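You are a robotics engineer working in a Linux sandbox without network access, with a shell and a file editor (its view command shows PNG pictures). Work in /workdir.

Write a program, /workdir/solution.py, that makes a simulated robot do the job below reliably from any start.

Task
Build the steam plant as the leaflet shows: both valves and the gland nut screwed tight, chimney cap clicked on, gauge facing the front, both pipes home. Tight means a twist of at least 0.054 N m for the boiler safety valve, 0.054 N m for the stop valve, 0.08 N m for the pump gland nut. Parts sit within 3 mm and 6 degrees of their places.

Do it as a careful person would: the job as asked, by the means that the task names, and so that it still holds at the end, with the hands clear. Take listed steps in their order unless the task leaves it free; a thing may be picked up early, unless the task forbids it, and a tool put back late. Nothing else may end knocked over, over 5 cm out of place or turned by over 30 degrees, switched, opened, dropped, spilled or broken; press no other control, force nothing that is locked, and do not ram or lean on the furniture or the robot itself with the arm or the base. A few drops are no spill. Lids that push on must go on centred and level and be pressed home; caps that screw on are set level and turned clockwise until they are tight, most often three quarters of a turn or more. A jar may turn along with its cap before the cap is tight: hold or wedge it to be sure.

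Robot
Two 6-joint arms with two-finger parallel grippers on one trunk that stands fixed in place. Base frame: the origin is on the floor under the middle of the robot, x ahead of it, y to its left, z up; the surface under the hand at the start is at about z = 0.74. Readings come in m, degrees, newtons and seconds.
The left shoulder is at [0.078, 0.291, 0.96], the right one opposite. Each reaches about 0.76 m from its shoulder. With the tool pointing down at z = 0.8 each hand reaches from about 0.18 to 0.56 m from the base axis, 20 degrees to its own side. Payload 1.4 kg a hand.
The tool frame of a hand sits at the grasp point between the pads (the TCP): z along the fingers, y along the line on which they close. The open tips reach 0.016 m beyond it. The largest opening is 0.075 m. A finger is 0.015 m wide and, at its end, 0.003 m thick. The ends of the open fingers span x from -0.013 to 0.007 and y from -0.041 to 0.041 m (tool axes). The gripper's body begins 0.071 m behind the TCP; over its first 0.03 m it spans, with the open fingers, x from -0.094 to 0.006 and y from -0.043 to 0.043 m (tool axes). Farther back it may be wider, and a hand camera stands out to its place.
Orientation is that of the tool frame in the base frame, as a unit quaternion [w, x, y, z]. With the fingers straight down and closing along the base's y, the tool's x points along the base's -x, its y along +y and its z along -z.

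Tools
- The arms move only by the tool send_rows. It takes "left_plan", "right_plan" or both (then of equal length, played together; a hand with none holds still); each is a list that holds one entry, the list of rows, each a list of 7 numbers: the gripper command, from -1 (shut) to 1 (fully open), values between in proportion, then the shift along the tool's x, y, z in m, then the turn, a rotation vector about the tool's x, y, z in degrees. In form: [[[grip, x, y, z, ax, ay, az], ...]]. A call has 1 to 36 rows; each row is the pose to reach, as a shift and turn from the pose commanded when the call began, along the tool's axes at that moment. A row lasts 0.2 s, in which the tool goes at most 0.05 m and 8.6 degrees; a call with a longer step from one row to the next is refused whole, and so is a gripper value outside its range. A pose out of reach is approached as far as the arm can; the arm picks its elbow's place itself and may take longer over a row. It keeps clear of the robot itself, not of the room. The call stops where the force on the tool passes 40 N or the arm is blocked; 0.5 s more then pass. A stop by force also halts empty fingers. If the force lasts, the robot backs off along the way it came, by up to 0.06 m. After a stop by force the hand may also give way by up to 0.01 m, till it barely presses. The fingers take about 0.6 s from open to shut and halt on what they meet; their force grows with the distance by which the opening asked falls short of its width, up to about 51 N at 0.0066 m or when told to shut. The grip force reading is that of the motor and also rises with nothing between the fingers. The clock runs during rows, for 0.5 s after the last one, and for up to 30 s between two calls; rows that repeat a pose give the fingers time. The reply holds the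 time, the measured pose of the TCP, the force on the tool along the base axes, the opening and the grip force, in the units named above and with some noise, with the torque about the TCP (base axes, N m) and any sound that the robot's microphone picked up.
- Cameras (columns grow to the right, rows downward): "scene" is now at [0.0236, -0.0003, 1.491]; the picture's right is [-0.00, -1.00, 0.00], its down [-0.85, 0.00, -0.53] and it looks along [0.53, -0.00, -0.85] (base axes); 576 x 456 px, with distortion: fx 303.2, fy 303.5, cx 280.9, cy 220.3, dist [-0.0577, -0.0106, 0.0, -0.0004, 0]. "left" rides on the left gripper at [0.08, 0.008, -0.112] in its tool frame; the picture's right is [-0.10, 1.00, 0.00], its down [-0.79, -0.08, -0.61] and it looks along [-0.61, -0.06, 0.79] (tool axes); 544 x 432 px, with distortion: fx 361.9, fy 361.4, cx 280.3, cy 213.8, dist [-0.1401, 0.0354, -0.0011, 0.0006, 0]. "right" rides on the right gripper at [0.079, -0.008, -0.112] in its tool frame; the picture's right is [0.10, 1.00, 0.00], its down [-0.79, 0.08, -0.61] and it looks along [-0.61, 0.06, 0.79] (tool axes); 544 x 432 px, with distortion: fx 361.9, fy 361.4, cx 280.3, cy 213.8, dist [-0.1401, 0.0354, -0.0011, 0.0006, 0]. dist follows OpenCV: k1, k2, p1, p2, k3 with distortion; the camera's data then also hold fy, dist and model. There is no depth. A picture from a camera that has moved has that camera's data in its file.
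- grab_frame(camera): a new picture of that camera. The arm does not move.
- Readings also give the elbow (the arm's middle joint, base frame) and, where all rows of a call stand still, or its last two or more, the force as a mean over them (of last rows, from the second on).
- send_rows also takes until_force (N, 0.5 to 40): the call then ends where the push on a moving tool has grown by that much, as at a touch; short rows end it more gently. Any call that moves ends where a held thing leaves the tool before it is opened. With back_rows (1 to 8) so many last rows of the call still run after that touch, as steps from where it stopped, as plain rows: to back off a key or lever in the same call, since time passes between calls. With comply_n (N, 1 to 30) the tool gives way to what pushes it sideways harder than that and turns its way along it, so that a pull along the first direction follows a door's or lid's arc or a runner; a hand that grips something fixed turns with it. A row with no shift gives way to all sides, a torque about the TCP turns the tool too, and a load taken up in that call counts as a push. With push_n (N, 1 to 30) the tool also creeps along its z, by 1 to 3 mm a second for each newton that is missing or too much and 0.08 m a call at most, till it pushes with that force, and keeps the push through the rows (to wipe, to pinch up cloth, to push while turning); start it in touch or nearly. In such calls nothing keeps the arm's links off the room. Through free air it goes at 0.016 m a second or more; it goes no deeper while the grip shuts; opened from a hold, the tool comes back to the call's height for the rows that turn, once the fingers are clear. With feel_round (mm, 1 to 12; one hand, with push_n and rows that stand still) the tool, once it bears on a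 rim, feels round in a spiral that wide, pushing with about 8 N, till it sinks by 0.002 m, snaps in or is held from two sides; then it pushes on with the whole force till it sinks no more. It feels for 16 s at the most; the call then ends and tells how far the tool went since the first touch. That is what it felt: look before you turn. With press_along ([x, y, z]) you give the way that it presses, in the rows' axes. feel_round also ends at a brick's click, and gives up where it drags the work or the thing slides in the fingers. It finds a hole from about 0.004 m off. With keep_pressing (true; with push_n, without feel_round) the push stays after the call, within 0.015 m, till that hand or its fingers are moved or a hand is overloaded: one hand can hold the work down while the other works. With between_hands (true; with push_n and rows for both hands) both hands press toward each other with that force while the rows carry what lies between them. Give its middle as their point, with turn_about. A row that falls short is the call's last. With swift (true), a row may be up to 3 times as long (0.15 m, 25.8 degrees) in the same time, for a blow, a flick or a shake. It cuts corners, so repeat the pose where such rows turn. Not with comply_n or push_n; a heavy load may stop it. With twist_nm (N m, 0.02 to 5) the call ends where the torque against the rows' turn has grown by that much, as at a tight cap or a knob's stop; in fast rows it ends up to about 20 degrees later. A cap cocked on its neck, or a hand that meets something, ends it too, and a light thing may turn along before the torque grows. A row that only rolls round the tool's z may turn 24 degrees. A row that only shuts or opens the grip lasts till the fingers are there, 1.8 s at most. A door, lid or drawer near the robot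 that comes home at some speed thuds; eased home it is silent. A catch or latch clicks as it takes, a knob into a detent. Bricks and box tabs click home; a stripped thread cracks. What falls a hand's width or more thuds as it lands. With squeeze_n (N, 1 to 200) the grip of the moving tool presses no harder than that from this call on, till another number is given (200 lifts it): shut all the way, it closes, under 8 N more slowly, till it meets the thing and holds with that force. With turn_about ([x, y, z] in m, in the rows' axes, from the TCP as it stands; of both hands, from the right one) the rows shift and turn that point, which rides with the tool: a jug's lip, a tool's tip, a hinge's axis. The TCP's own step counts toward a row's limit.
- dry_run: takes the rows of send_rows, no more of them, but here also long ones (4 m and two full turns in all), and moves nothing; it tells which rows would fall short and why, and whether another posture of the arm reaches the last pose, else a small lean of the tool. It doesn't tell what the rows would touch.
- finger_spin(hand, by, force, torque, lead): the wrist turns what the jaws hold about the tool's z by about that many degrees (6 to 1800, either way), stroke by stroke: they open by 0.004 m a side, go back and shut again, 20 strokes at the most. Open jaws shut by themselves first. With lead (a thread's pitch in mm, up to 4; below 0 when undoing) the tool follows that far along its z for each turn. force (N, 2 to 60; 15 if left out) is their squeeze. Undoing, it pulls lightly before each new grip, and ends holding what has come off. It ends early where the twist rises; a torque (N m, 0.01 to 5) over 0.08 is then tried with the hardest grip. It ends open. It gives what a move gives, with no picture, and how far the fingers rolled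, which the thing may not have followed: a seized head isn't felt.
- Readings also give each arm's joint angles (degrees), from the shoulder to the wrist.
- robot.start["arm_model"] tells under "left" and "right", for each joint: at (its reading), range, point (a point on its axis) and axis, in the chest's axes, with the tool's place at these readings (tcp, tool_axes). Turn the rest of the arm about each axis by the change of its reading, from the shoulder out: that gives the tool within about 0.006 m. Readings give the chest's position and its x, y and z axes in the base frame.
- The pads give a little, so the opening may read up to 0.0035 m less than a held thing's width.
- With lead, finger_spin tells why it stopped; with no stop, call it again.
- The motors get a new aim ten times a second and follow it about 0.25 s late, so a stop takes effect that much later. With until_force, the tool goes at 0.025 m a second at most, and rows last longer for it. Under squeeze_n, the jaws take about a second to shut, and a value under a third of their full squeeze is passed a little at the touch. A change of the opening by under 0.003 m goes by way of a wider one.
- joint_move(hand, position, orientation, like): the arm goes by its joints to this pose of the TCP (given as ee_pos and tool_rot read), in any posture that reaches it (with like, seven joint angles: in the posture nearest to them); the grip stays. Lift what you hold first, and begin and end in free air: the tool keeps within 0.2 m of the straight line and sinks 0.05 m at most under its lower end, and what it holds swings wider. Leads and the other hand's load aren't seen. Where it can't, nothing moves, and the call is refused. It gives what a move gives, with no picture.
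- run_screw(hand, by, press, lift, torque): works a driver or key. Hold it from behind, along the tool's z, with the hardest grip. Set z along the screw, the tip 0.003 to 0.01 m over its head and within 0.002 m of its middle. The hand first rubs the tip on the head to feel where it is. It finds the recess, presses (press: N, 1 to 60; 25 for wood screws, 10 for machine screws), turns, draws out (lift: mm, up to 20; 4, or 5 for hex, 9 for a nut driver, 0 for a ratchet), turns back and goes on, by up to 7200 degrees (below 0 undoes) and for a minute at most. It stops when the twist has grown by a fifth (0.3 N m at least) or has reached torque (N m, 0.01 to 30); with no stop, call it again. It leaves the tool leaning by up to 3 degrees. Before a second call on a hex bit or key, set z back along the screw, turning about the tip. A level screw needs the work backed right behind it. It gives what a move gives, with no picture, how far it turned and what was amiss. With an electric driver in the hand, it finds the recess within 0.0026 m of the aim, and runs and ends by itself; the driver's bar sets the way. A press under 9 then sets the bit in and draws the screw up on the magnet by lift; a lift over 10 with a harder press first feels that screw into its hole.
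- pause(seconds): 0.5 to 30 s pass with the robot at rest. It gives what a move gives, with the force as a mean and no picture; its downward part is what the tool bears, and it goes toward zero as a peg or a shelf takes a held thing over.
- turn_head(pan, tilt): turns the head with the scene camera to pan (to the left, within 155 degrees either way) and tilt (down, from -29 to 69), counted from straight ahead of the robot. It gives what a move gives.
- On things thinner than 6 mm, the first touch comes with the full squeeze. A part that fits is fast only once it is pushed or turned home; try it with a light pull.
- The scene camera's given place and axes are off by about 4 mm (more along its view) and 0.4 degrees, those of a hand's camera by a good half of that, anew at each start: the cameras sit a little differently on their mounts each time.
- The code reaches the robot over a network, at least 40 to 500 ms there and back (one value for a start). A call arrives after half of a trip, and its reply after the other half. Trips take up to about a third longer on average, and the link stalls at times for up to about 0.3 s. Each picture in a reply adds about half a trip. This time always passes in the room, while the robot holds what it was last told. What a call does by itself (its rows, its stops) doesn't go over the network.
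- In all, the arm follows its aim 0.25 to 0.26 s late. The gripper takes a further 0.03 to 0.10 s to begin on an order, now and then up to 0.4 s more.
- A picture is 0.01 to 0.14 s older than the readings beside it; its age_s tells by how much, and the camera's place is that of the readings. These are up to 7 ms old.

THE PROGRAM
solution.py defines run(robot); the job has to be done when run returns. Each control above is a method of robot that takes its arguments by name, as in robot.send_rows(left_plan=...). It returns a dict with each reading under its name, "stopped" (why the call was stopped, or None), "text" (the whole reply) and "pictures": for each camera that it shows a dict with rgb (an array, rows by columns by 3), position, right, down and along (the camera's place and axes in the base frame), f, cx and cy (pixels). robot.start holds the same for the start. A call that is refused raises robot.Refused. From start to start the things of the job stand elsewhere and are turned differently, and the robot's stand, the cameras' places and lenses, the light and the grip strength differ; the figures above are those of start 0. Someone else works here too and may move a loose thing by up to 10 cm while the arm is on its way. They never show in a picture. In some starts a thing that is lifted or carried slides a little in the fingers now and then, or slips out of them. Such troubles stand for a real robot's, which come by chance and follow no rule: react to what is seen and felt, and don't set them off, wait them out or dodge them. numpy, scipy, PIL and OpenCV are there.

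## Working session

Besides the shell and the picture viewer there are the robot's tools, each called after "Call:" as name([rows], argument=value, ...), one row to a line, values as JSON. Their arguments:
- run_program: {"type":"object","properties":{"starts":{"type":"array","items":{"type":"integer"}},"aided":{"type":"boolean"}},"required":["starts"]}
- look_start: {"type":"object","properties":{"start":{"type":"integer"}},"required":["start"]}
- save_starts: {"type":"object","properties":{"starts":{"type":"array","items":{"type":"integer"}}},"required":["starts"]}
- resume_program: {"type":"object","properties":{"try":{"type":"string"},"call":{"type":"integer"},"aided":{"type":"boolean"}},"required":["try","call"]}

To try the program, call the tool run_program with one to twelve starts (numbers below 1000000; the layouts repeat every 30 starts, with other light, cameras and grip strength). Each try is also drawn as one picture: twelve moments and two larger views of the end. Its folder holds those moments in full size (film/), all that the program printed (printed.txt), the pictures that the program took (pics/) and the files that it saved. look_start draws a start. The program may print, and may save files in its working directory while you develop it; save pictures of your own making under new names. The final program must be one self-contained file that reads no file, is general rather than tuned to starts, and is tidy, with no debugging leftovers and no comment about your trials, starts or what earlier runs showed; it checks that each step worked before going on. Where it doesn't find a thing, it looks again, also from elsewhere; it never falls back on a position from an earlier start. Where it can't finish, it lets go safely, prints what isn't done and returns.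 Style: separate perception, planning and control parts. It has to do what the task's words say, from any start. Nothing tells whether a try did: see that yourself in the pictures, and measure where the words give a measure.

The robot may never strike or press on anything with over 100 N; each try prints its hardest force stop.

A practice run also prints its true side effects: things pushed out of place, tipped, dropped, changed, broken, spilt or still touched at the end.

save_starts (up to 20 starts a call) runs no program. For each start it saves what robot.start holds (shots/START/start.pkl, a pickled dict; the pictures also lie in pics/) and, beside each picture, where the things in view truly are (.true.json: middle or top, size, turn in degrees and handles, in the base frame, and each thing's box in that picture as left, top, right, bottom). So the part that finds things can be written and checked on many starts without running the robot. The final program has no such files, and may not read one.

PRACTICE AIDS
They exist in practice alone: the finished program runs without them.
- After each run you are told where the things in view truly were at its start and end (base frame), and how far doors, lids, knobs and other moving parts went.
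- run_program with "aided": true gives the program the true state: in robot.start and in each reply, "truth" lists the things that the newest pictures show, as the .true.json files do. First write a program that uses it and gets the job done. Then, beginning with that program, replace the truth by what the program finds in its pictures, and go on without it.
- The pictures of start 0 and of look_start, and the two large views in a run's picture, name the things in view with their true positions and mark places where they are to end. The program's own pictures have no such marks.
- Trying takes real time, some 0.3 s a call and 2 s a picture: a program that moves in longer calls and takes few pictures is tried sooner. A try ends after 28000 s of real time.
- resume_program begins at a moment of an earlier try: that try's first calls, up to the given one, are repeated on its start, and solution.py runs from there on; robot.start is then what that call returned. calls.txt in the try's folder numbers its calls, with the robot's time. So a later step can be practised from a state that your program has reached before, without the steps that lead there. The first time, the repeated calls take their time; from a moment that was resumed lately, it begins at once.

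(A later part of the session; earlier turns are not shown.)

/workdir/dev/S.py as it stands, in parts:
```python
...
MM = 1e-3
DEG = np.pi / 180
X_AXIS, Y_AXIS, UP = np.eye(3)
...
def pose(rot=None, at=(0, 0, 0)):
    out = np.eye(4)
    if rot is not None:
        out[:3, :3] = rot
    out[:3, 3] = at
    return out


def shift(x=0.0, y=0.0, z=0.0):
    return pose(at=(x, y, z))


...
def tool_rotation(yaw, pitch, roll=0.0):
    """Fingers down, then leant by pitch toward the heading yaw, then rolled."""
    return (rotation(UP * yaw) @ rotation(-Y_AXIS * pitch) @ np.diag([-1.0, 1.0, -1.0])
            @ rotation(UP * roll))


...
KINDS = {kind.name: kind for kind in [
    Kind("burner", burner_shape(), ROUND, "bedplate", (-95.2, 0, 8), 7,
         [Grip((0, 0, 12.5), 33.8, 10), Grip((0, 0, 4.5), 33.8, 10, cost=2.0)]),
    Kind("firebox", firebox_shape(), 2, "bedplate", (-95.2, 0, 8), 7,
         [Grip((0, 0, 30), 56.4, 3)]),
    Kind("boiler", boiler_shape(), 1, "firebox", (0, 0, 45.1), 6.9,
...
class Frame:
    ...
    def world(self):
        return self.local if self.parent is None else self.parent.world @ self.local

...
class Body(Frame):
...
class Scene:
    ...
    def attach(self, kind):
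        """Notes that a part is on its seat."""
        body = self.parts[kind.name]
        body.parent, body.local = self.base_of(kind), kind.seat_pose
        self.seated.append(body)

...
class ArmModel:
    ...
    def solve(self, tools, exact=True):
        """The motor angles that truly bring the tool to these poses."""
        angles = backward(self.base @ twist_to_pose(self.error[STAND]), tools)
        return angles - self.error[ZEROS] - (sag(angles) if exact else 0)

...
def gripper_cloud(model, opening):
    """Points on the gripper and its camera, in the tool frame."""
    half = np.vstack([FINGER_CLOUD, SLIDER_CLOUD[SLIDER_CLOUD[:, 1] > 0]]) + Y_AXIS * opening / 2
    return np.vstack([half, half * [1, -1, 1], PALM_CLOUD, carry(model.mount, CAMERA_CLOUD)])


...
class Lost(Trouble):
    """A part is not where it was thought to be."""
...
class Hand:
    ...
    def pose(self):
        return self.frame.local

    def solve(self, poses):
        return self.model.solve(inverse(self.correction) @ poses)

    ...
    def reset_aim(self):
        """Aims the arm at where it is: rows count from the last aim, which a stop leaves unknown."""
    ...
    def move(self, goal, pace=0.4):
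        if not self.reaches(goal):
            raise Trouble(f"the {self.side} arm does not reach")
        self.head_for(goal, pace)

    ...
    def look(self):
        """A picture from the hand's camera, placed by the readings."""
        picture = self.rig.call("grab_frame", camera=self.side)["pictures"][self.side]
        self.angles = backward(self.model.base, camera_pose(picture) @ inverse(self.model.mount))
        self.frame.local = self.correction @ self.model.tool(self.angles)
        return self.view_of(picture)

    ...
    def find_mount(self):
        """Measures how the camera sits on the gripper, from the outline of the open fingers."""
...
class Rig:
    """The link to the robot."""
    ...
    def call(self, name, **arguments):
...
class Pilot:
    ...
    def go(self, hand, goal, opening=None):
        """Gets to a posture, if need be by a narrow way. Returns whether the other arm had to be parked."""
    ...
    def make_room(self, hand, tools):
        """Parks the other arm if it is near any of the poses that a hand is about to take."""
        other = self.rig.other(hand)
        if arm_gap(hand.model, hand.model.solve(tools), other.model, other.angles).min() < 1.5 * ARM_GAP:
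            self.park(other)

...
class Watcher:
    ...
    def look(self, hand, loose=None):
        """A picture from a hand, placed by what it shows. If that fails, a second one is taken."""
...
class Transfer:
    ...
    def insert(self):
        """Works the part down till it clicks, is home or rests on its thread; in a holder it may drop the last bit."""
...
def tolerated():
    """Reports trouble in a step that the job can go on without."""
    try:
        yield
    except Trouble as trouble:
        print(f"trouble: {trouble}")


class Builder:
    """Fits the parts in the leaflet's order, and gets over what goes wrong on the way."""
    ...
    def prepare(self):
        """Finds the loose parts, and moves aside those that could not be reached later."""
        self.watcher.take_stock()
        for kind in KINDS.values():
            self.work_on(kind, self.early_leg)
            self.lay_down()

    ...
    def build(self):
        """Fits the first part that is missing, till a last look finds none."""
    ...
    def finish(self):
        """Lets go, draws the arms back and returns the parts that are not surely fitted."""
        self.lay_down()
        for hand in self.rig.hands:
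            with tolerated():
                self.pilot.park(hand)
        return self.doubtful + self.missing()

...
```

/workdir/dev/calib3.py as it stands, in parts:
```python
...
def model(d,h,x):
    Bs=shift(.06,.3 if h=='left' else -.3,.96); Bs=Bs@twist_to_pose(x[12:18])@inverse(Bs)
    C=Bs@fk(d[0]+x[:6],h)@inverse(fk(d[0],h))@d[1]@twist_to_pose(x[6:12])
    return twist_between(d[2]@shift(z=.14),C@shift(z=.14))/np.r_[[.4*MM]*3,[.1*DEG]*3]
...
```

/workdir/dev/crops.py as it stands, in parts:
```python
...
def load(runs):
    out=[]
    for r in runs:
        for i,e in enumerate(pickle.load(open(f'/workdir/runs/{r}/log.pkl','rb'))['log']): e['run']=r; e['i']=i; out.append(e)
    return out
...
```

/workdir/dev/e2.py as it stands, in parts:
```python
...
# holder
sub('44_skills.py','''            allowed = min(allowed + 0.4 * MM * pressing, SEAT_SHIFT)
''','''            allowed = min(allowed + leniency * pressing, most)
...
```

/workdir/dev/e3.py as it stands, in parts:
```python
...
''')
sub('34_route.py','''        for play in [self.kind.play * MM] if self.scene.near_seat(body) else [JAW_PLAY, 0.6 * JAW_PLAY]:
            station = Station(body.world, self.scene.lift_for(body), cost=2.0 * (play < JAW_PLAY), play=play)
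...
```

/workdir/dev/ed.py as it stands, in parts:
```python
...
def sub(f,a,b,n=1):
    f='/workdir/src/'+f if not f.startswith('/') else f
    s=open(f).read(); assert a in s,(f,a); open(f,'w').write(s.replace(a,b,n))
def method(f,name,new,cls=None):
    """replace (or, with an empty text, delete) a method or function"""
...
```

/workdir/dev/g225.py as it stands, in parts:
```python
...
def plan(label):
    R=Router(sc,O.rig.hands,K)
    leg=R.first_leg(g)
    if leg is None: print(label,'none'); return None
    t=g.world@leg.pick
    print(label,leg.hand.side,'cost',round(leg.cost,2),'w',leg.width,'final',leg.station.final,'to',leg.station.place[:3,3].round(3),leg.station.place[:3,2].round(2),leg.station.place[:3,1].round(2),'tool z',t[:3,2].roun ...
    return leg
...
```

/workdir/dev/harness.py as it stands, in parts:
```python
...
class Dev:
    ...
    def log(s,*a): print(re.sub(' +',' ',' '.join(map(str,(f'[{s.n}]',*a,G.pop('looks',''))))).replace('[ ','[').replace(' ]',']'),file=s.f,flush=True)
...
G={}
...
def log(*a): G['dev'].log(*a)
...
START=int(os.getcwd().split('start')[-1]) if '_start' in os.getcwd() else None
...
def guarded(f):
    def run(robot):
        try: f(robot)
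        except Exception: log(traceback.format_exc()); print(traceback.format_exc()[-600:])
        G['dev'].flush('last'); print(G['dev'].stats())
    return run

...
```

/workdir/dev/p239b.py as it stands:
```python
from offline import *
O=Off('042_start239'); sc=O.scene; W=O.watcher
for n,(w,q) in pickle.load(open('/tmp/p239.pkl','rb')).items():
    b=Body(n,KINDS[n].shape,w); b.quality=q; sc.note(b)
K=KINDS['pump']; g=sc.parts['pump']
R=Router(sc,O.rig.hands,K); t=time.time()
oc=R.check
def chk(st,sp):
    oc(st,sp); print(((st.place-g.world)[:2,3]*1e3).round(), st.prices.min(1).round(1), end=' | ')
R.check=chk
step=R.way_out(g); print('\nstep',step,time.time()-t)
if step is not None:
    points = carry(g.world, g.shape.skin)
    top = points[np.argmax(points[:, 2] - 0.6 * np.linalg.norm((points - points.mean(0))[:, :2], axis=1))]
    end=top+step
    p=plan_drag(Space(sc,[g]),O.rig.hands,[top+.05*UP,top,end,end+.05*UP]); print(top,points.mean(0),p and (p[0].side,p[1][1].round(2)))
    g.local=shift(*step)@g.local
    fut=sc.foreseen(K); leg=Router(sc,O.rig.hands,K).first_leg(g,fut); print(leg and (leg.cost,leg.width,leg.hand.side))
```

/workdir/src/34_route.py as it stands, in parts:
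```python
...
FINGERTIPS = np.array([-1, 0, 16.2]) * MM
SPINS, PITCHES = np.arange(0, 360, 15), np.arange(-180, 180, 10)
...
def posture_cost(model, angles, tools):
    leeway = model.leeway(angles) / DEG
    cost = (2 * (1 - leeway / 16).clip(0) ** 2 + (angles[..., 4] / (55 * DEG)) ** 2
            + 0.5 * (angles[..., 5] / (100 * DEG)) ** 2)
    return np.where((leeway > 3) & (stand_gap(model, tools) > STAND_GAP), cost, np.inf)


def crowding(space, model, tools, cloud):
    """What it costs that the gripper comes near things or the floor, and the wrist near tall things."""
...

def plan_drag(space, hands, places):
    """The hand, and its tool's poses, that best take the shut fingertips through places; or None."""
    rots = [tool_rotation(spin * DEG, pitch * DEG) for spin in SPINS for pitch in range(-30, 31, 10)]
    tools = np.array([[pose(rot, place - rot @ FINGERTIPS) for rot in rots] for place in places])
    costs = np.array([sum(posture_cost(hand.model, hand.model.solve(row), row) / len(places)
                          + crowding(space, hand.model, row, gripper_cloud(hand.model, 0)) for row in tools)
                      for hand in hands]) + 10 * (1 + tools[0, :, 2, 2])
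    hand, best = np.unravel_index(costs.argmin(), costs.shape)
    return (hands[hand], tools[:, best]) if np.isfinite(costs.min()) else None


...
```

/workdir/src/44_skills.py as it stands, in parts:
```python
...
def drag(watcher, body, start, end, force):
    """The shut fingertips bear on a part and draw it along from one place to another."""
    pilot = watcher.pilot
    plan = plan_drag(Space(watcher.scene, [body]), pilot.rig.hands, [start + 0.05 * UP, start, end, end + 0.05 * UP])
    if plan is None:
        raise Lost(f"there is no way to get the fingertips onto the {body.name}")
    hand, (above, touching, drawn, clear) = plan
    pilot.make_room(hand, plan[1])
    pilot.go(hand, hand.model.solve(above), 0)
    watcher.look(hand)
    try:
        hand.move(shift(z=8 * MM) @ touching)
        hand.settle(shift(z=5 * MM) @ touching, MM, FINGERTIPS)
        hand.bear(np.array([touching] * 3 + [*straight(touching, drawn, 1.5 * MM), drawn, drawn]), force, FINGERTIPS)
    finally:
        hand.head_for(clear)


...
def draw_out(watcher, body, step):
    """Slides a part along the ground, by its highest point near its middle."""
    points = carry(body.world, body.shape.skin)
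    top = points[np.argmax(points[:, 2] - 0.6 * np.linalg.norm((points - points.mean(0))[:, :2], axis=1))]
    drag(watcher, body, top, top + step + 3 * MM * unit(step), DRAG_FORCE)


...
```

```bash
cd /workdir/dev; cat > e4.py <<'EOF'
from ed import *
sub('34_route.py','for pitch in range(-30, 31, 10)]','for pitch in range(-50, 51, 10)]')
EOF
python3 e4.py; python3 build.py; sed -i 's/^R.check=chk//' p239b.py; ./py p239b.py | tail -12 | cut -c1-400; cat harness.py | head -60
```

```text
step [-0.02  0.03  0.  ] 1.1867563724517822
[0.68 0.05 0.79] [0.69 0.06 0.76] ('left', array([[-0.62,  0.26,  0.74,  0.67],
       [ 0.17,  0.97, -0.2 ,  0.05],
       [-0.77,  0.  , -0.64,  0.8 ],
       [ 0.  ,  0.  ,  0.  ,  1.  ]]))
(np.float64(35.024676043506574), np.float64(0.0534), 'left')
"""dev harness: logging, checkpoints, annotated crops"""
import re,os,sys,time,pickle,glob,traceback
os.environ['OPENBLAS_NUM_THREADS']='1'
from viz import *
import S
TN={v.replace('_',' ').replace('nut','gland nut'):k for k,v in NAMES.items()}
class Dev:
    def __init__(s,robot,n=0):
        s._r=robot; s.start=robot.start; s.Refused=robot.Refused; s.n=n; s.truth={}; s.f=open('log.txt','w'); s.T=None; s.ims=[]; s.t0=time.time(); s.sim=0; s.wait=0; s.pics=0
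        os.makedirs('m',exist_ok=True); s._up(robot.start); G['dev']=s
    def _up(s,r):
        for t in r.get('truth',[]): s.truth[t['name']]=t
    def log(s,*a): print(re.sub(' +',' ',' '.join(map(str,(f'[{s.n}]',*a,G.pop('looks',''))))).replace('[ ','[').replace(' ]',']'),file=s.f,flush=True)
    def __getattr__(s,name):
        if name.startswith('_'): raise AttributeError(name)
        def f(**k):
            t=time.time(); r=getattr(s._r,name)(**k); s.wait+=time.time()-t; s._up(r); s.n+=1; s.sim=r.get('t',s.sim); s.pics+=name=='grab_frame'
            if name!='grab_frame':
                extra=[l for l in r['text'].split('\n') if not l.startswith(('stops so far','t:','left_','right_','chest','head pan','left joints','right joints'))]
                if extra: s.log('TEXT',extra)
            return r
        return f
    def stats(s): return f'calls {s.n} pics {s.pics} sim {s.sim:.0f}s real {time.time()-s.t0:.0f}s waiting {s.wait:.0f}s cpu {time.process_time():.0f}s'
    def checkpoint(s,B,**k):
        r,v=B.rig.robot,B.watcher.sights; B.rig.robot=None; B.watcher.sights={}; pickle.dump((B,k),open(f'm/ck{s.n}.pkl','wb')); B.rig.robot=r; B.watcher.sights=v
    def flush(s,tag):
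        if s.ims: cv2.imwrite(f'm/{tag}.jpg',sheet(s.ims,min(6,len(s.ims)))); s.ims=[]
G={}
def resume(robot,folder,n):
    B,k=pickle.load(open(f'/workdir/runs/{folder}/m/ck{n}.pkl','rb')); B.rig.robot=Dev(robot,n); G.update(k); G['scene']=B.scene; return B
def log(*a): G['dev'].log(*a)
def crop_view(v,body,extra=(),label='',size=260):
    sc=G['scene']; outs=[Outline(v,b,sc.bodies(),spacing=3) for b in (body,*extra)]
    G['dev'].ims.append(draw(v,outs,body.middle,body.shape.radius*1.2+.012,size,label=f"{G['dev'].n} {label}"))
def wrap_method(cls,name,after=None,before=None):
    old=getattr(cls,name)
    def f(self,*a,**k):
        if before: before(self,*a,**k)
        try: r=old(self,*a,**k)
        except Trouble as e:
            log('TROUBLE in',name,e); raise
        if after: after(self,r,*a,**k)
        return r
    setattr(cls,name,f)
_read=Hand.read
def read(h,reply):
    h.force=np.array(reply.get(h.side+'_mean force',reply[h.side+'_contact_force'])); h.torque=np.array(reply[h.side+'_torque']); _read(h,reply)
Hand.read=read
def state(h):
    T=G.get('T'); o=f'{h.side[0]} gap {h.opening*1e3:.1f} F{h.force.round(0)} '
    if T is not None and T.hand is h:
        if h.load:
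            g=T.target; w=h.load.world
            o+=f' off{((w-g)[:3,3]*1e3).round(1)} rot{(rotation_vector(w[:3,:3]@g[:3,:3].T)/DEG).round(1)}'
        else: o+=f' tcp-part{((h.pose-T.respin(T.body.world,h.pose@inverse(T.leg.pick))@T.leg.pick)[:3,3]*1e3).round(1)}'
    return o
wrap_method(Hand,'send',lambda h,r,aims,*a,**k: log(len(aims),state(h)))
wrap_method(Hand,'reset_aim',before=lambda h: log('NOTE reset',sys._getframe(2).f_code.co_name,((h.aim-h.lead-h.angles)/DEG).round(0)))
def _t(T,r,*a,**k):
    G['T']=T; G['scene']=T.scene; z=(T.station.place@T.leg.put)[:3,2]; y=(T.body.world@T.leg.pick)[:3,2]
```

```bash
cd /workdir; ls -d runs/03[678]* runs/04[01]*; for d in runs/038* runs/037*; do echo $d; wc -l $d/solution.py; tail -25 $d/solution.py | cut -c1-200; done | head -60; sed -n 60,140p dev/harness.py | cut -c1-260; sed -n '100,110p;878,900p' runs/042_start246/calls.txt | tr '\n' ';'
```

```text
runs/038_start215
runs/038_start215
17 runs/038_start215/solution.py
import sys; sys.path.insert(0,'/workdir/dev')
from harness import *
from types import SimpleNamespace as NS
def run(robot):
    sc,ms,vs=pickle.load(open('/tmp/215.pkl','rb'))
    for n,b in sc.parts.items(): b.shape=KINDS[n].shape
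    rig=Rig(NS(start=pickle.load(open('/workdir/shots/215/start.pkl','rb')))); rig.robot=Dev(robot,641)
    G['scene']=sc
    for h,(m,a) in zip(rig.hands,ms): h.model=m
    rig.call('pause',seconds=.5)
    for h in rig.hands: h.reset_aim()
    B=Builder.__new__(Builder); B.rig,B.scene=rig,sc; B.pilot=Pilot(rig,sc); B.watcher=Watcher(B.pilot); B.fitted,B.doubtful=set(),[]
    K=KINDS['strainer']; b=sc.parts['strainer']; b.local=sc.seat_of(K)
    def say(t): print(t,rig.robot.n,sc.is_seated(K),sc.is_askew(b),f'{b.quality:.2f}',((b.world-sc.seat_of(K))[:3,3]*1e3).round(1),b.world[:3,2].round(2))
    B.watcher.confirm(K,[]); say('first')
    for i in range(3):
        if sc.is_askew(b): nudge(B.watcher,K); say('nudged')
runs/037*
    G['T']=T; G['scene']=T.scene; z=(T.station.place@T.leg.put)[:3,2]; y=(T.body.world@T.leg.pick)[:3,2]
    log('=== LEG',T.kind.name,T.hand.side,'final' if T.station.final else T.station.place[:3,3],f'pick {np.arccos(-y[2])/DEG:.0f}@{heading(y)/DEG:.0f} put {np.arccos(-z[2])/DEG:.0f}@{heading(z)/DEG:.0f} width {T.leg.width*1e3:.0f}')
wrap_method(Transfer,'__init__',_t)
_look=Watcher.look
def look(self,hand,*a):
    G['scene']=self.scene; p=hand.pose.copy(); v=_look(self,hand,*a); G.setdefault('views',[]).append(v); del G['views'][:-4]
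    G['looks']=G.get('looks','')+(f" {hand.side[0]}{((hand.pose-p)[:3,3]*1e3).round(1)}" if abs(hand.pose-p).max()>0 else ' UNREGISTERED'); return v
Watcher.look=look
_sight=Watcher.sight
def sight(self,hand,body,*a,**k):
    p=body.middle
    try: return _sight(self,hand,body,*a,**k)
    finally: log('sight',body.name,f'q {body.quality:.2f} moved',((body.middle-p)*1e3).round(1)); crop_view(G['views'][-1],body,label=f'sight {body.quality:.2f}')
Watcher.sight=sight
_measure=Watcher.measure
def measure(self,hand,observer,base=None,*a,**k):
    b=hand.load; p=b.local.copy(); pb=base.world.copy() if base else None; vs=_measure(self,hand,observer,base,*a,**k); d=b.local@inverse(p)
    log('measure',b.name,f'q {b.quality:.2f} in hand',(d[:3,3]*1e3).round(1),(rotation_vector(d[:3,:3])/DEG).round(1),'base',(twist_between(pb,base.world)*np.repeat([1e3,1/DEG],3)).round(1) if base else '',[round(Outline(v,base,self.scene.bodies()).support(),2
    for v in vs: crop_view(v,b,[base] if base else [],f'{b.quality:.2f}')
    return vs
Watcher.measure=measure
_fih=Watcher.find_in_hand
def find_in_hand(self,body,views,slack):
    p=body.local.copy(); _fih(self,body,views,slack); q=edge_support(Outline(v,body,self.scene.bodies()) for v in views)
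    if (q<.6 or abs(p-body.local)[:3,3].max()>.004) and G.setdefault('nd',0)<12:
        G['nd']+=1; keep=[v.learn for v in views]
        for v in views: v.learn=None; v.forget()
        pickle.dump((self.scene,body,views,slack,p),open(f"m/hand{G['dev'].n}.pkl",'wb'))
        for v,l in zip(views,keep): v.learn=l
Watcher.find_in_hand=find_in_hand
def truth(name):
    t=G['dev'].truth.get(TN[name]); return t and f"TRUE {t['centre']} yaw {t['yaw']} tilt {t.get('tilt')} z {t['foot_top_z']}"
START=int(os.getcwd().split('start')[-1]) if '_start' in os.getcwd() else None
_seated=Watcher.shows_seated
def shows_seated(self,kind,views):
    r=_seated(self,kind,views); b=self.scene.parts[kind.name]; base=self.scene.base_of(kind)
    log('CONFIRM',kind.name,r,f'q {b.quality:.2f} base q',[round(Outline(v,base,self.scene.bodies()).support(),2) for v in views],(twist_between(self.scene.seat_like(kind,b.world),b.world)*np.repeat([1e3,1/DEG],3)).round(1),truth(kind.name))
    for v in views: crop_view(v,b,[],f'confirm {b.quality:.2f}')
    return r
Watcher.shows_seated=shows_seated
_run=Transfer.run
def t_run(T):
    if G.get('B'): G['dev'].checkpoint(G['B'],T=T)
    try: _run(T)
    except Trouble as e: log('TROUBLE',e,truth(T.kind.name)); raise
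    finally: G['dev'].flush(f"{G['dev'].n}_{T.kind.name.replace(' ','_')}"); log('END',G['dev'].stats())
Transfer.run=t_run
def _stroke(T,r,length,gap,force):
    h=T.hand; log(f'stroke {length/DEG:.0f} gap {gap*1e3:.2f} torque',h.torque,'lag',((h.aim-h.lead-h.angles)/DEG).round(2))
wrap_method(Transfer,'stroke',_stroke)
_send=Hand.send
def send(h,aims,*a,**k):
    q,aim=h.angles,h.aim
    try: return _send(h,aims,*a,**k)
    finally: G.setdefault('raw',[]).append((G['dev'].n,h.side,sys._getframe(1).f_code.co_name,bool(h.load),q,aim,h.lead.copy(),h.aim,h.angles,h.force,h.torque))
Hand.send=send
wrap_method(Watcher,'find_again',lambda W,r,k: log('FOUND',k.name,W.scene.parts[k.name].middle*1e3,f'q {W.scene.parts[k.name].quality:.2f}',truth(k.name)))
def guarded(f):
    def run(robot):
        try: f(robot)
        except Exception: log(traceback.format_exc()); print(traceback.format_exc()[-600:])
        G['dev'].flush('last'); print(G['dev'].stats())
    return run

S.print=lambda *a: log('NOTE',*a)
def full(robot):
    D=Dev(robot); B=None
    try:
        B=Builder(Rig(D)); G['scene']=B.scene; G['B']=B
        with tolerated(): B.build()
        missing=B.finish()
    except Exception: log(traceback.format_exc()); print(traceback.format_exc()[-400:]); missing='CRASH'
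    D.flush('last'); D.checkpoint(B); pickle.dump(G.get('raw'),open('raw.pkl','wb')); log('NOTE failed',missing,D.stats()); print('failed',missing,D.stats())
wrap_method(Watcher,'review',lambda W,r,*a: log('NOTE review',[n for n in G['B'].fitted if not W.scene.is_seated(KINDS[n])]))
wrap_method(Hand,'grip',before=lambda h,o,*a: sys._getframe(2).f_code.co_name=='drive' and log('NOTE late jaws'))
def _stock(W,r):
    if W.surveys==1: pickle.dump((W.scene,[h.model for h in W.rig.hands]),open(f'/tmp/scene{START%30}.pkl','wb'))
    log('NOTE found',{n:round(b.quality,2) for n,b in W.scene.parts.items() if b.quality<.75 and not b.parent},'missing',[n for n in KINDS if n not in W.scene.parts])
wrap_method(Watcher,'take_stock',_stock)
# fault injection (practice only): {start: {part: share of the carry}} in /workdir/dev/inject.txt
TODO=eval(open('/workdir/dev/inject.txt').read()).get(START,{})
100 178.4 s send_rows;101 178.5 s grab_frame;102 180.2 s send_rows;103 181.2 s send_rows;104 182.2 s send_rows;105 183.3 s send_rows;106 184.3 s send_rows;107 185.9 s send_rows;108 186.9 s send_rows;109 188.0 s send_rows;110 191.1 s send_rows;878 1427.5 s send_rows;879 1439.0 s send_rows;880 1439.2 s grab_frame;881 1441.1 s send_rows;882 1441.2 s grab_frame;883 1443.1 s send_rows;884 1444.2 s send_rows;885 1445.2 s send_rows;886 1446.0 s joint_move;887 1447.3 s send_rows;888 1448.3 s send_rows;889 1449.1 s joint_move;890 1450.2 s send_rows;891 1451.2 s send_rows;892 1452.2 s send_rows;893 1453.2 s send_rows;894 1454.8 s send_rows;895 1456.2 s send_rows;896 1460.8 s send_rows;897 1467.4 s send_rows;898 1467.5 s grab_frame;899 1468.0 s grab_frame;900 1469.7 s send_rows;ls: cannot access 'runs/04[01]*': No such file or directory
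wc: 'runs/037*/solution.py': No such file or directory
tail: cannot open 'runs/037*/solution.py' for reading: No such file or directory
```

```bash
cd /workdir; cat dev/inject.txt; cat > solution.py <<'EOF'
import sys; sys.path.insert(0,'/workdir/dev')
from harness import *
from types import SimpleNamespace as NS
def main(robot):
    n=105 if START==239 else 842
    rig=Rig(NS(start=pickle.load(open(f'/workdir/shots/{START}/start.pkl','rb')))); rig.robot=Dev(robot,n)
    for h in rig.hands: h.find_mount(); h.find_mount=lambda:None
    rig.call('pause',seconds=.5)
    for h in rig.hands: h.reset_aim()
    B=Builder(rig); sc=G['scene']=B.scene
    for h in rig.hands: del h.find_mount
    S.print=lambda *a: (log('NOTE',*a),print(rig.robot.n,*a))
    if START==239:
        B.prepare(); b=sc.parts['pump']; print(b.middle,b.world[:3,2],b.quality)
    else:
        for m,k in KINDS.items():
            if m!='narrow pipe': sc.parts[m]=Body(m,k.shape,np.eye(4)); sc.parts[m].quality=1; sc.attach(k); sc.fastened.add(m); B.fitted.add(m)
        with tolerated(): B.build()
        print('missing',B.finish())
run=guarded(main)
EOF
```

```text
{}
```

Call:
resume_program(try="042_start239", call=105)

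```text
start 239: the program ran to its end; ended at 481 s after 127 calls; force stops 0; side effects: none; picture: runs/044_start239/film.png
truly, at the start (base frame, m): gas burner middle [0.512, 0.514, 0.749], turned 123.0 degrees; firebox middle [0.386, 0.454, 0.775], turned -131.0 degrees; upright boiler middle [0.653, 0.457, 0.796], turned -3.0 degrees; tall chimney middle [0.577, 0.331, 0.786], turned 162.0 degrees; small boiler gauge middle [0.334, 0.175, 0.756], turned -77.0 degrees; feed pump middle [0.65, 0.02, 0.783], turned 92.0 degrees; pump ram middle [0.6, -0.154, 0.758], turned 148.0 degrees; copper feed tank middle [0.605, -0.269, 0.776], turned 156.0 degrees; water strainer middle [0.314, -0.056, 0.762], turned 175.0 degrees; feed tank lid middle [0.316, 0.085, 0.758], turned -5.0 degrees; wide copper pipe middle [0.385, 0.105, 0.782], turned -90.0 degrees; narrow copper pipe middle [0.385, 0.01, 0.776], turned -90.0 degrees; boiler safety valve middle [0.455, 0.32, 0.767], turned -90.0 degrees; stop valve middle [0.52, 0.32, 0.763], turned -90.0 degrees; copper chimney cap middle [0.385, 0.25, 0.757], turned -90.0 degrees; pump gland nut middle [0.368, -0.065, 0.757], turned -138.0 degrees
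truly, at the end (base frame, m): gas burner middle [0.512, 0.514, 0.749], turned 123.0 degrees; firebox middle [0.386, 0.454, 0.775], turned -131.0 degrees; upright boiler middle [0.653, 0.457, 0.796], turned -3.0 degrees; small boiler gauge middle [0.334, 0.175, 0.756], turned -77.0 degrees; feed pump middle [0.693, 0.073, 0.76], turned -180.0 degrees; pump ram middle [0.6, -0.154, 0.758], turned 148.0 degrees; copper feed tank middle [0.605, -0.269, 0.776], turned 156.0 degrees; water strainer middle [0.314, -0.056, 0.762], turned 175.0 degrees; feed tank lid middle [0.316, 0.085, 0.758], turned -5.0 degrees; wide copper pipe middle [0.385, 0.105, 0.782], turned -90.0 degrees; narrow copper pipe middle [0.385, 0.01, 0.776], turned -90.0 degrees; copper chimney cap middle [0.385, 0.25, 0.757], turned -90.0 degrees; pump gland nut middle [0.368, -0.065, 0.757], turned -138.0 degrees; leaflet middle [0.807, 0.072, 0.873], turned -90.0 degrees; plant bedplate middle [0.52, 0.12, 0.756], turned -90.0 degrees; steam plant board middle [0.485, 0.12, 0.757], turned -90.0 degrees
158 trouble: the pump had to be dragged free
183 trouble: the pump had to be dragged free
208 trouble: the pump had to be dragged free
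232 trouble: the pump had to be dragged free
[0.69 0.07 0.76] [ 0.08  0.98 -0.2 ] 0.9128068210362829
calls 232 pics 41 sim 481s real 253s waiting 175s cpu 79s
```

```bash
cd /workdir; grep -n "" runs/044_start239/log.txt | sed -n '20,62p' | cut -c1-220; grep -c . runs/044_start239/log.txt; sed -n 145,160p runs/044_start239/calls.txt | tr '\n' ';'; grep -i "TEXT" runs/044_start239/log.txt | cut -c1-300 | head
```

```text
20:[144] 16 r gap 0.0 F[1. -2. 0.] r[-1.3 -0.4 0.2]
21:[148] NOTE found {} missing [] 
22:[149] 19 l gap 0.0 F[6. -2. -0.] 
23:[153] 4 l gap 0.0 F[-5. 2. 1.] l[-1.1 -1. -1.1]
24:[154] 2 l gap 0.0 F[-0. -0. -1.] 
25:[155] 24 l gap 0.0 F[3. -2. -0.] 
26:[156] 7 l gap 0.0 F[-3. 1. -0.] 
27:[157] 2 l gap 0.0 F[-1. 0. -1.] 
28:[157] NOTE reset follow [0. -1. -0. 0. -0. 0.] 
29:[158] NOTE trouble: the pump had to be dragged free 
30:[159] 25 r gap 75.0 F[-7. -2. -1.] 
31:[161] 18 r gap 75.0 F[5. 1. 1.] r[-0.3 0.2 -0.5]
32:[163] 15 r gap 75.0 F[2. -1. 1.] r[-0.7 -0.1 -0.4]
33:[164] 11 l gap 75.0 F[-2. 2. -2.] 
34:[166] 7 l gap 75.0 F[2. 1. 0.] l[0.1 1.7 -0.2]
35:[168] 22 l gap 75.0 F[1. 1. 1.] l[-0.1 0.7 -1.9]
36:[170] FOUND pump [686.9 71.35 758.82] q 0.91 None 
37:[171] 19 l gap 0.0 F[-0. 1. -1.] 
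38:[175] 4 l gap 0.0 F[2. -1. 1.] l[-0.8 -0.2 -0.4]
39:[176] 2 l gap 0.0 F[0. -0. 1.] 
40:[176] NOTE reset follow [0. 0. 1. -1. 0. -0.] 
41:[178] 2 l gap 0.0 F[1. -1. -0.] 
42:[179] 2 l gap 0.0 F[-1. 0. 0.] 
43:[180] 2 l gap 0.0 F[-1. -0. 0.] 
44:[181] 24 l gap 0.0 F[3. -1. -0.] 
45:[182] 7 l gap 0.0 F[-0. 0. -0.] 
46:[183] 2 l gap 0.0 F[-0. 0. -1.] 
47:[183] NOTE trouble: the pump had to be dragged free 
48:[184] 25 r gap 75.0 F[-5. -1. -1.] 
49:[186] 18 r gap 75.0 F[4. 1. 1.] r[-0. -0.8 -0.4]
50:[188] 15 r gap 75.0 F[1. -2. 1.] r[-0.5 0. 0.5]
51:[189] 12 l gap 74.8 F[-7. 3. -2.] 
52:[191] 7 l gap 74.8 F[2. -1. 0.] l[-0.2 1.2 -0.2]
53:[193] 22 l gap 74.8 F[0. -1. -0.] l[-0.1 1.4 -1.2]
54:[195] FOUND pump [686.79 71.33 758.85] q 0.92 None 
55:[196] 19 l gap 0.0 F[0. 0. 1.] 
56:[200] 4 l gap 0.0 F[2. -2. 1.] l[0.6 0.9 0.4]
57:[201] 2 l gap 0.0 F[-1. -0. 1.] 
58:[202] 2 l gap 0.0 F[-1. -0. -0.] 
59:[203] 2 l gap 0.0 F[2. 0. -1.] 
60:[204] 2 l gap 0.0 F[-2. 1. 0.] 
61:[205] 2 l gap 0.0 F[2. -1. -0.] 
62:[206] 24 l gap 0.0 F[3. -2. -1.] 
82
145 258.1 s turn_head;146 258.2 s grab_frame;147 260.3 s turn_head;148 260.4 s grab_frame;149 295.1 s send_rows;150 295.3 s grab_frame;151 297.0 s pause;152 297.2 s grab_frame;153 298.8 s send_rows;154 299.8 s send_rows;155 305.3 s send_rows;156 307.5 s send_rows;157 308.5 s send_rows;158 309.4 s joint_move;159 315.3 s send_rows;160 315.5 s grab_frame;
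```

```bash
cd /workdir; ls runs/044_start239/film runs/044_start239/pics | tr '\n' ' '; python3 - <<'EOF'
import cv2,glob,numpy as np
fs=sorted(glob.glob('/workdir/runs/044_start239/pics/*.png'),key=lambda f:int(f.split('/')[-1].split('_')[0]))
fs=[f for f in fs if '/000_' not in f]
g=[int(l.split()[0]) for l in open('/workdir/runs/044_start239/calls.txt') if 'grab_frame' in l]
m=dict(zip(g[::-1],fs[::-1]))
ims=[cv2.resize(cv2.imread(m[152]),(544,432))]+[cv2.resize(cv2.imread(f),(544,432)) for f in sorted(glob.glob('/workdir/runs/044_start239/film/*'))[4:9]]
cv2.imwrite('/tmp/v.jpg',np.vstack([np.hstack(ims[:3]),np.hstack(ims[3:6])]))
import pickle
EOF
```

```text
runs/044_start239/film: 00_0s.png 01_25s.png 02_49s.png 03_103s.png 04_130s.png 05_166s.png 06_199s.png 07_230s.png 08_260s.png 09_337s.png 10_416s.png 11_481s.png  runs/044_start239/pics: 129_scene.json 129_scene.png 136_scene.json 136_scene.png 138_left.json 138_left.png 140_left.json 140_left.png 142_left.json 142_left.png 145_left.json 145_left.png 147_left.json 147_left.png 149_left.json 149_left.png 151_left.json 151_left.png 155_right.json 155_right.png 157_right.json 157_right.png 159_right.json 159_right.png 161_right.json 161_right.png 164_right.json 164_right.png 166_right.json 166_right.png 168_right.json 168_right.png 170_right.json 170_right.png 174_scene.json 174_scene.png 176_scene.json 176_scene.png 179_left.json 179_left.png 181_left.json 181_left.png 190_right.json 190_right.png 192_right.json 192_right.png 195_left.json 195_left.png 197_left.json 197_left.png 201_scene.json 201_scene.png 203_left.json 203_left.png 205_left.json 205_left.png 217_right.json 217_right.png 220_right.json 220_right.png 223_left.json 223_left.png 225_left.json 225_left.png 228_scene.json 228_scene.png 230_left.json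 230_left.png 232_left.json 232_left.png 244_right.json 244_right.png 246_right.json 246_right.png 250_left.json 250_left.png 252_left.json 252_left.png 255_scene.json 255_scene.png 258_left.json 258_left.png 260_left.json 260_left.png 
```

View /tmp/v.jpg

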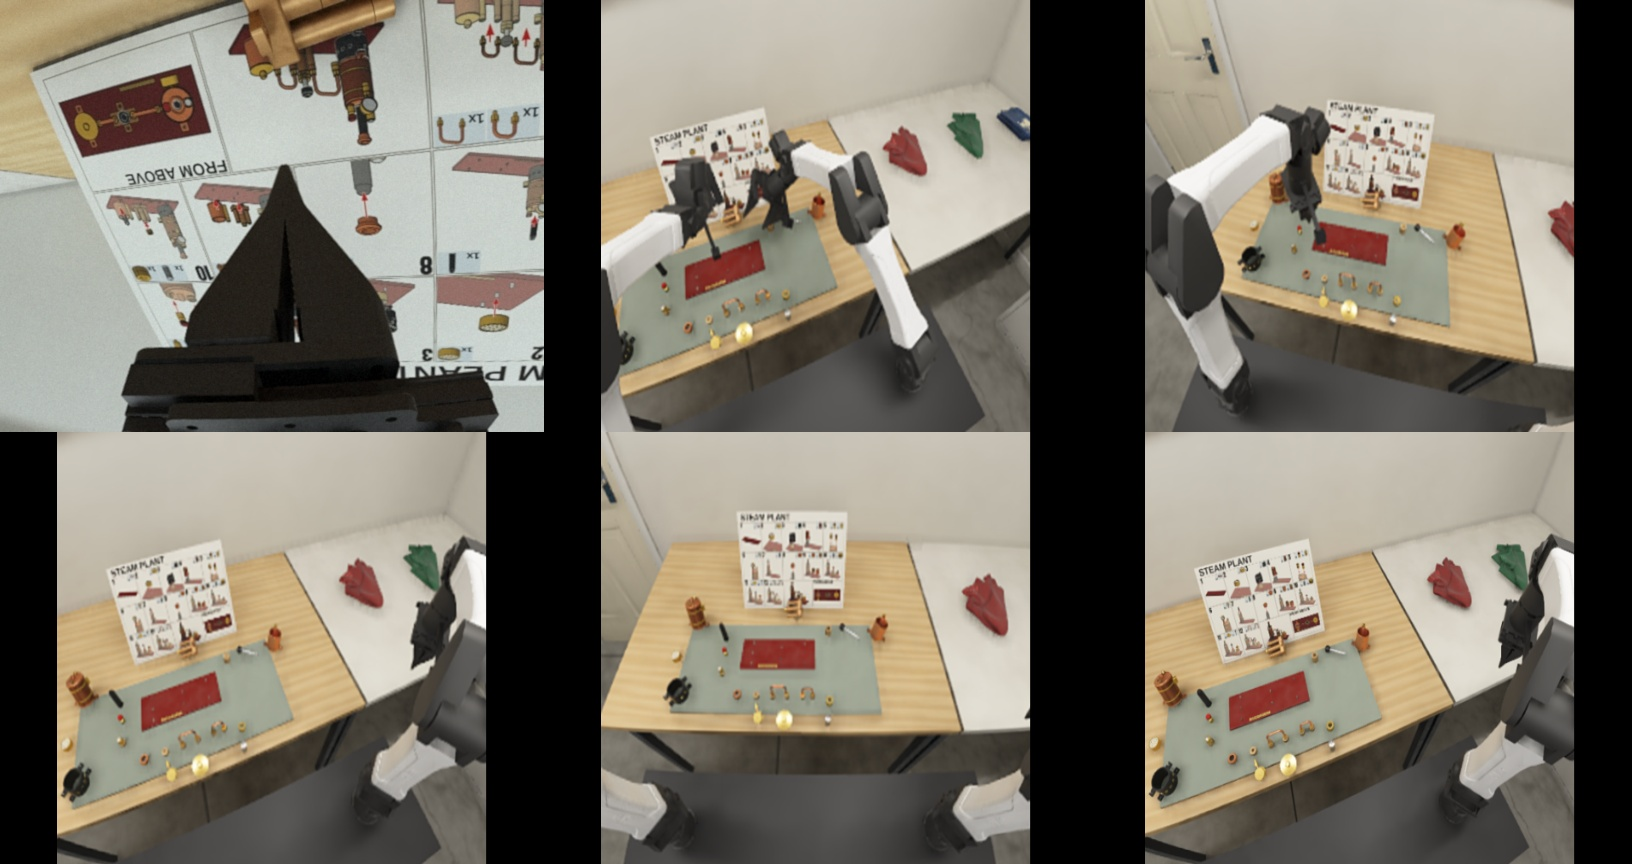

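```bash
cd /workdir/dev; cat > e5.py <<'EOF'
from ed import *
method('34_route.py','plan_drag','''
def plan_drag(space, hands, start, end):
    """The hand, and its tool's poses, that best take the shut fingertips to a place, on to another and up; or None."""
    rots = [tool_rotation(spin * DEG, pitch * DEG) for spin in SPINS for pitch in range(-50, 51, 10)]
    tools = np.array([[pose(rot, place - rot @ (FINGERTIPS + back * UP)) for rot in rots]
                      for place, back in ((start, 0.05), (start, 0), (end, 0), (end + 0.05 * UP, 0))])
    costs = np.array([sum(posture_cost(hand.model, hand.model.solve(row), row) / len(tools)
                          + crowding(space, hand.model, row, gripper_cloud(hand.model, 0)) for row in tools)
                      for hand in hands]) + 10 * (1 + tools[0, :, 2, 2])
    hand, best = np.unravel_index(costs.argmin(), costs.shape)
    return (hands[hand], tools[:, best]) if np.isfinite(costs.min()) else None
''')
sub('44_skills.py','pilot.rig.hands, [start + 0.05 * UP, start, end, end + 0.05 * UP])','pilot.rig.hands, start, end)')
sub('44_skills.py','''    hand, (above, touching, drawn, clear) = plan
    pilot.make_room(hand, plan[1])
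    pilot.go(hand, hand.model.solve(above), 0)
    watcher.look(hand)
    try:
        hand.move(shift(z=8 * MM) @ touching)
''','''    hand, (near, touching, drawn, clear) = plan
    pilot.make_room(hand, plan[1])
    pilot.go(hand, hand.model.solve(shift(z=8 * MM) @ near), 0)
    if not watcher.look(hand, body).is_placed:
        raise Lost(f"the {body.name} is not seen from the hand")
    try:
        hand.move(shift(z=8 * MM) @ touching)
''')
sub('44_skills.py','points[:, 2] - 0.6 * np','points[:, 2] - 3 * np')
sub('44_skills.py','by its highest point near its middle','bearing on it over its middle')
EOF
python3 e5.py; python3 build.py; sed -n 258,282p ../src/26_scene.py; sed -i 's/- 0.6 \* np/- 3 * np/; s/\[top+.05\*UP,top,end,end+.05\*UP\]/top,end/' p239b.py; ./py p239b.py | tail -8
```

```text
        """How far inside a plate's rim the places lie."""
        local = (places[..., :2] - body.world[:2, 3]) @ body.world[:2, :2]
        return (body.shape.high[:2] - abs(local)).min(-1)

    @property
    def fixtures(self):
        return [self.board, self.bedplate] + self.holders

    def bodies(self, without=()):
        return [body for body in self.fixtures + list(self.parts.values()) if body not in without]

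    def landmarks(self, view):
        return [(view, body) for body in self.fixtures + self.seated
                if self.board in body.chain() and view.may_show(body)]

    def register(self, view, loose=None):
        """Finds the camera's true pose from the landmarks, or a loose part. Returns whether they bear it out."""
        pairs, before = self.landmarks(view) + [(view, loose)] * bool(loose), np.linalg.inv(view.info)
        doubt = view.focal[0] * np.sqrt(np.diag(before)[[3, 4]].max() + np.diag(before)[:2].max() / 0.1)
        trials = []
        for start in self.rough_aims(view, pairs, int(min(4 * doubt, MAP_MARGIN))) if doubt > 3 else [view.local]:
            view.local = start
            outlines, (after,) = fit(pairs, [view], self.bodies(), (6, 4, 2, 1, 0.7) if doubt > 3 else (2.5, 1, 0.7))
            counts, correction = [len(outline) for outline in outlines.values()], twist_between(view.prior, view.local)
            if sum(counts) > 60 and correction @ view.info @ correction < 45:

step [-0.02  0.03  0.  ] 1.1957168579101562
[0.69 0.06 0.77] [0.69 0.06 0.76] ('left', array([[-0.56,  0.5 ,  0.66,  0.67],
       [ 0.32,  0.87, -0.38,  0.06],
       [-0.77,  0.  , -0.64,  0.78],
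       [ 0.  ,  0.  ,  0.  ,  1.  ]]))
(np.float64(35.024676043506574), np.float64(0.0534), 'left')
```

Call:
resume_program(try="042_start239", call=105)

```text
start 239: the program ran to its end; ended at 463 s after 115 calls; force stops 0; side effects: none; picture: runs/045_start239/film.png
truly, at the start (base frame, m): gas burner middle [0.512, 0.514, 0.749], turned 123.0 degrees; firebox middle [0.386, 0.454, 0.775], turned -131.0 degrees; upright boiler middle [0.653, 0.457, 0.796], turned -3.0 degrees; tall chimney middle [0.577, 0.331, 0.786], turned 162.0 degrees; small boiler gauge middle [0.334, 0.175, 0.756], turned -77.0 degrees; feed pump middle [0.65, 0.02, 0.783], turned 92.0 degrees; pump ram middle [0.6, -0.154, 0.758], turned 148.0 degrees; copper feed tank middle [0.605, -0.269, 0.776], turned 156.0 degrees; water strainer middle [0.314, -0.056, 0.762], turned 175.0 degrees; feed tank lid middle [0.316, 0.085, 0.758], turned -5.0 degrees; wide copper pipe middle [0.385, 0.105, 0.782], turned -90.0 degrees; narrow copper pipe middle [0.385, 0.01, 0.776], turned -90.0 degrees; boiler safety valve middle [0.455, 0.32, 0.767], turned -90.0 degrees; stop valve middle [0.52, 0.32, 0.763], turned -90.0 degrees; copper chimney cap middle [0.385, 0.25, 0.757], turned -90.0 degrees; pump gland nut middle [0.368, -0.065, 0.757], turned -138.0 degrees
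truly, at the end (base frame, m): firebox middle [0.386, 0.454, 0.775], turned -131.0 degrees; small boiler gauge middle [0.334, 0.175, 0.756], turned -77.0 degrees; feed pump middle [0.693, 0.074, 0.759], turned -178.0 degrees; pump ram middle [0.6, -0.154, 0.758], turned 148.0 degrees; copper feed tank middle [0.605, -0.269, 0.776], turned 156.0 degrees; water strainer middle [0.314, -0.056, 0.762], turned 175.0 degrees; feed tank lid middle [0.316, 0.085, 0.758], turned -5.0 degrees; wide copper pipe middle [0.385, 0.105, 0.782], turned -90.0 degrees; narrow copper pipe middle [0.385, 0.01, 0.776], turned -90.0 degrees; copper chimney cap middle [0.385, 0.25, 0.757], turned -90.0 degrees; pump gland nut middle [0.368, -0.065, 0.757], turned -138.0 degrees; leaflet middle [0.808, 0.072, 0.873], turned -90.0 degrees; plant bedplate middle [0.52, 0.12, 0.756], turned -90.0 degrees; steam plant board middle [0.485, 0.12, 0.757], turned -90.0 degrees
157 trouble: the pump had to be dragged free
177 trouble: the pump had to be dragged free
199 trouble: the pump had to be dragged free
220 trouble: the pump had to be dragged free
[0.69 0.07 0.76] [ 0.05  0.98 -0.2 ] 0.8964797562083054
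calls 220 pics 37 sim 463s real 201s waiting 128s cpu 74s
```

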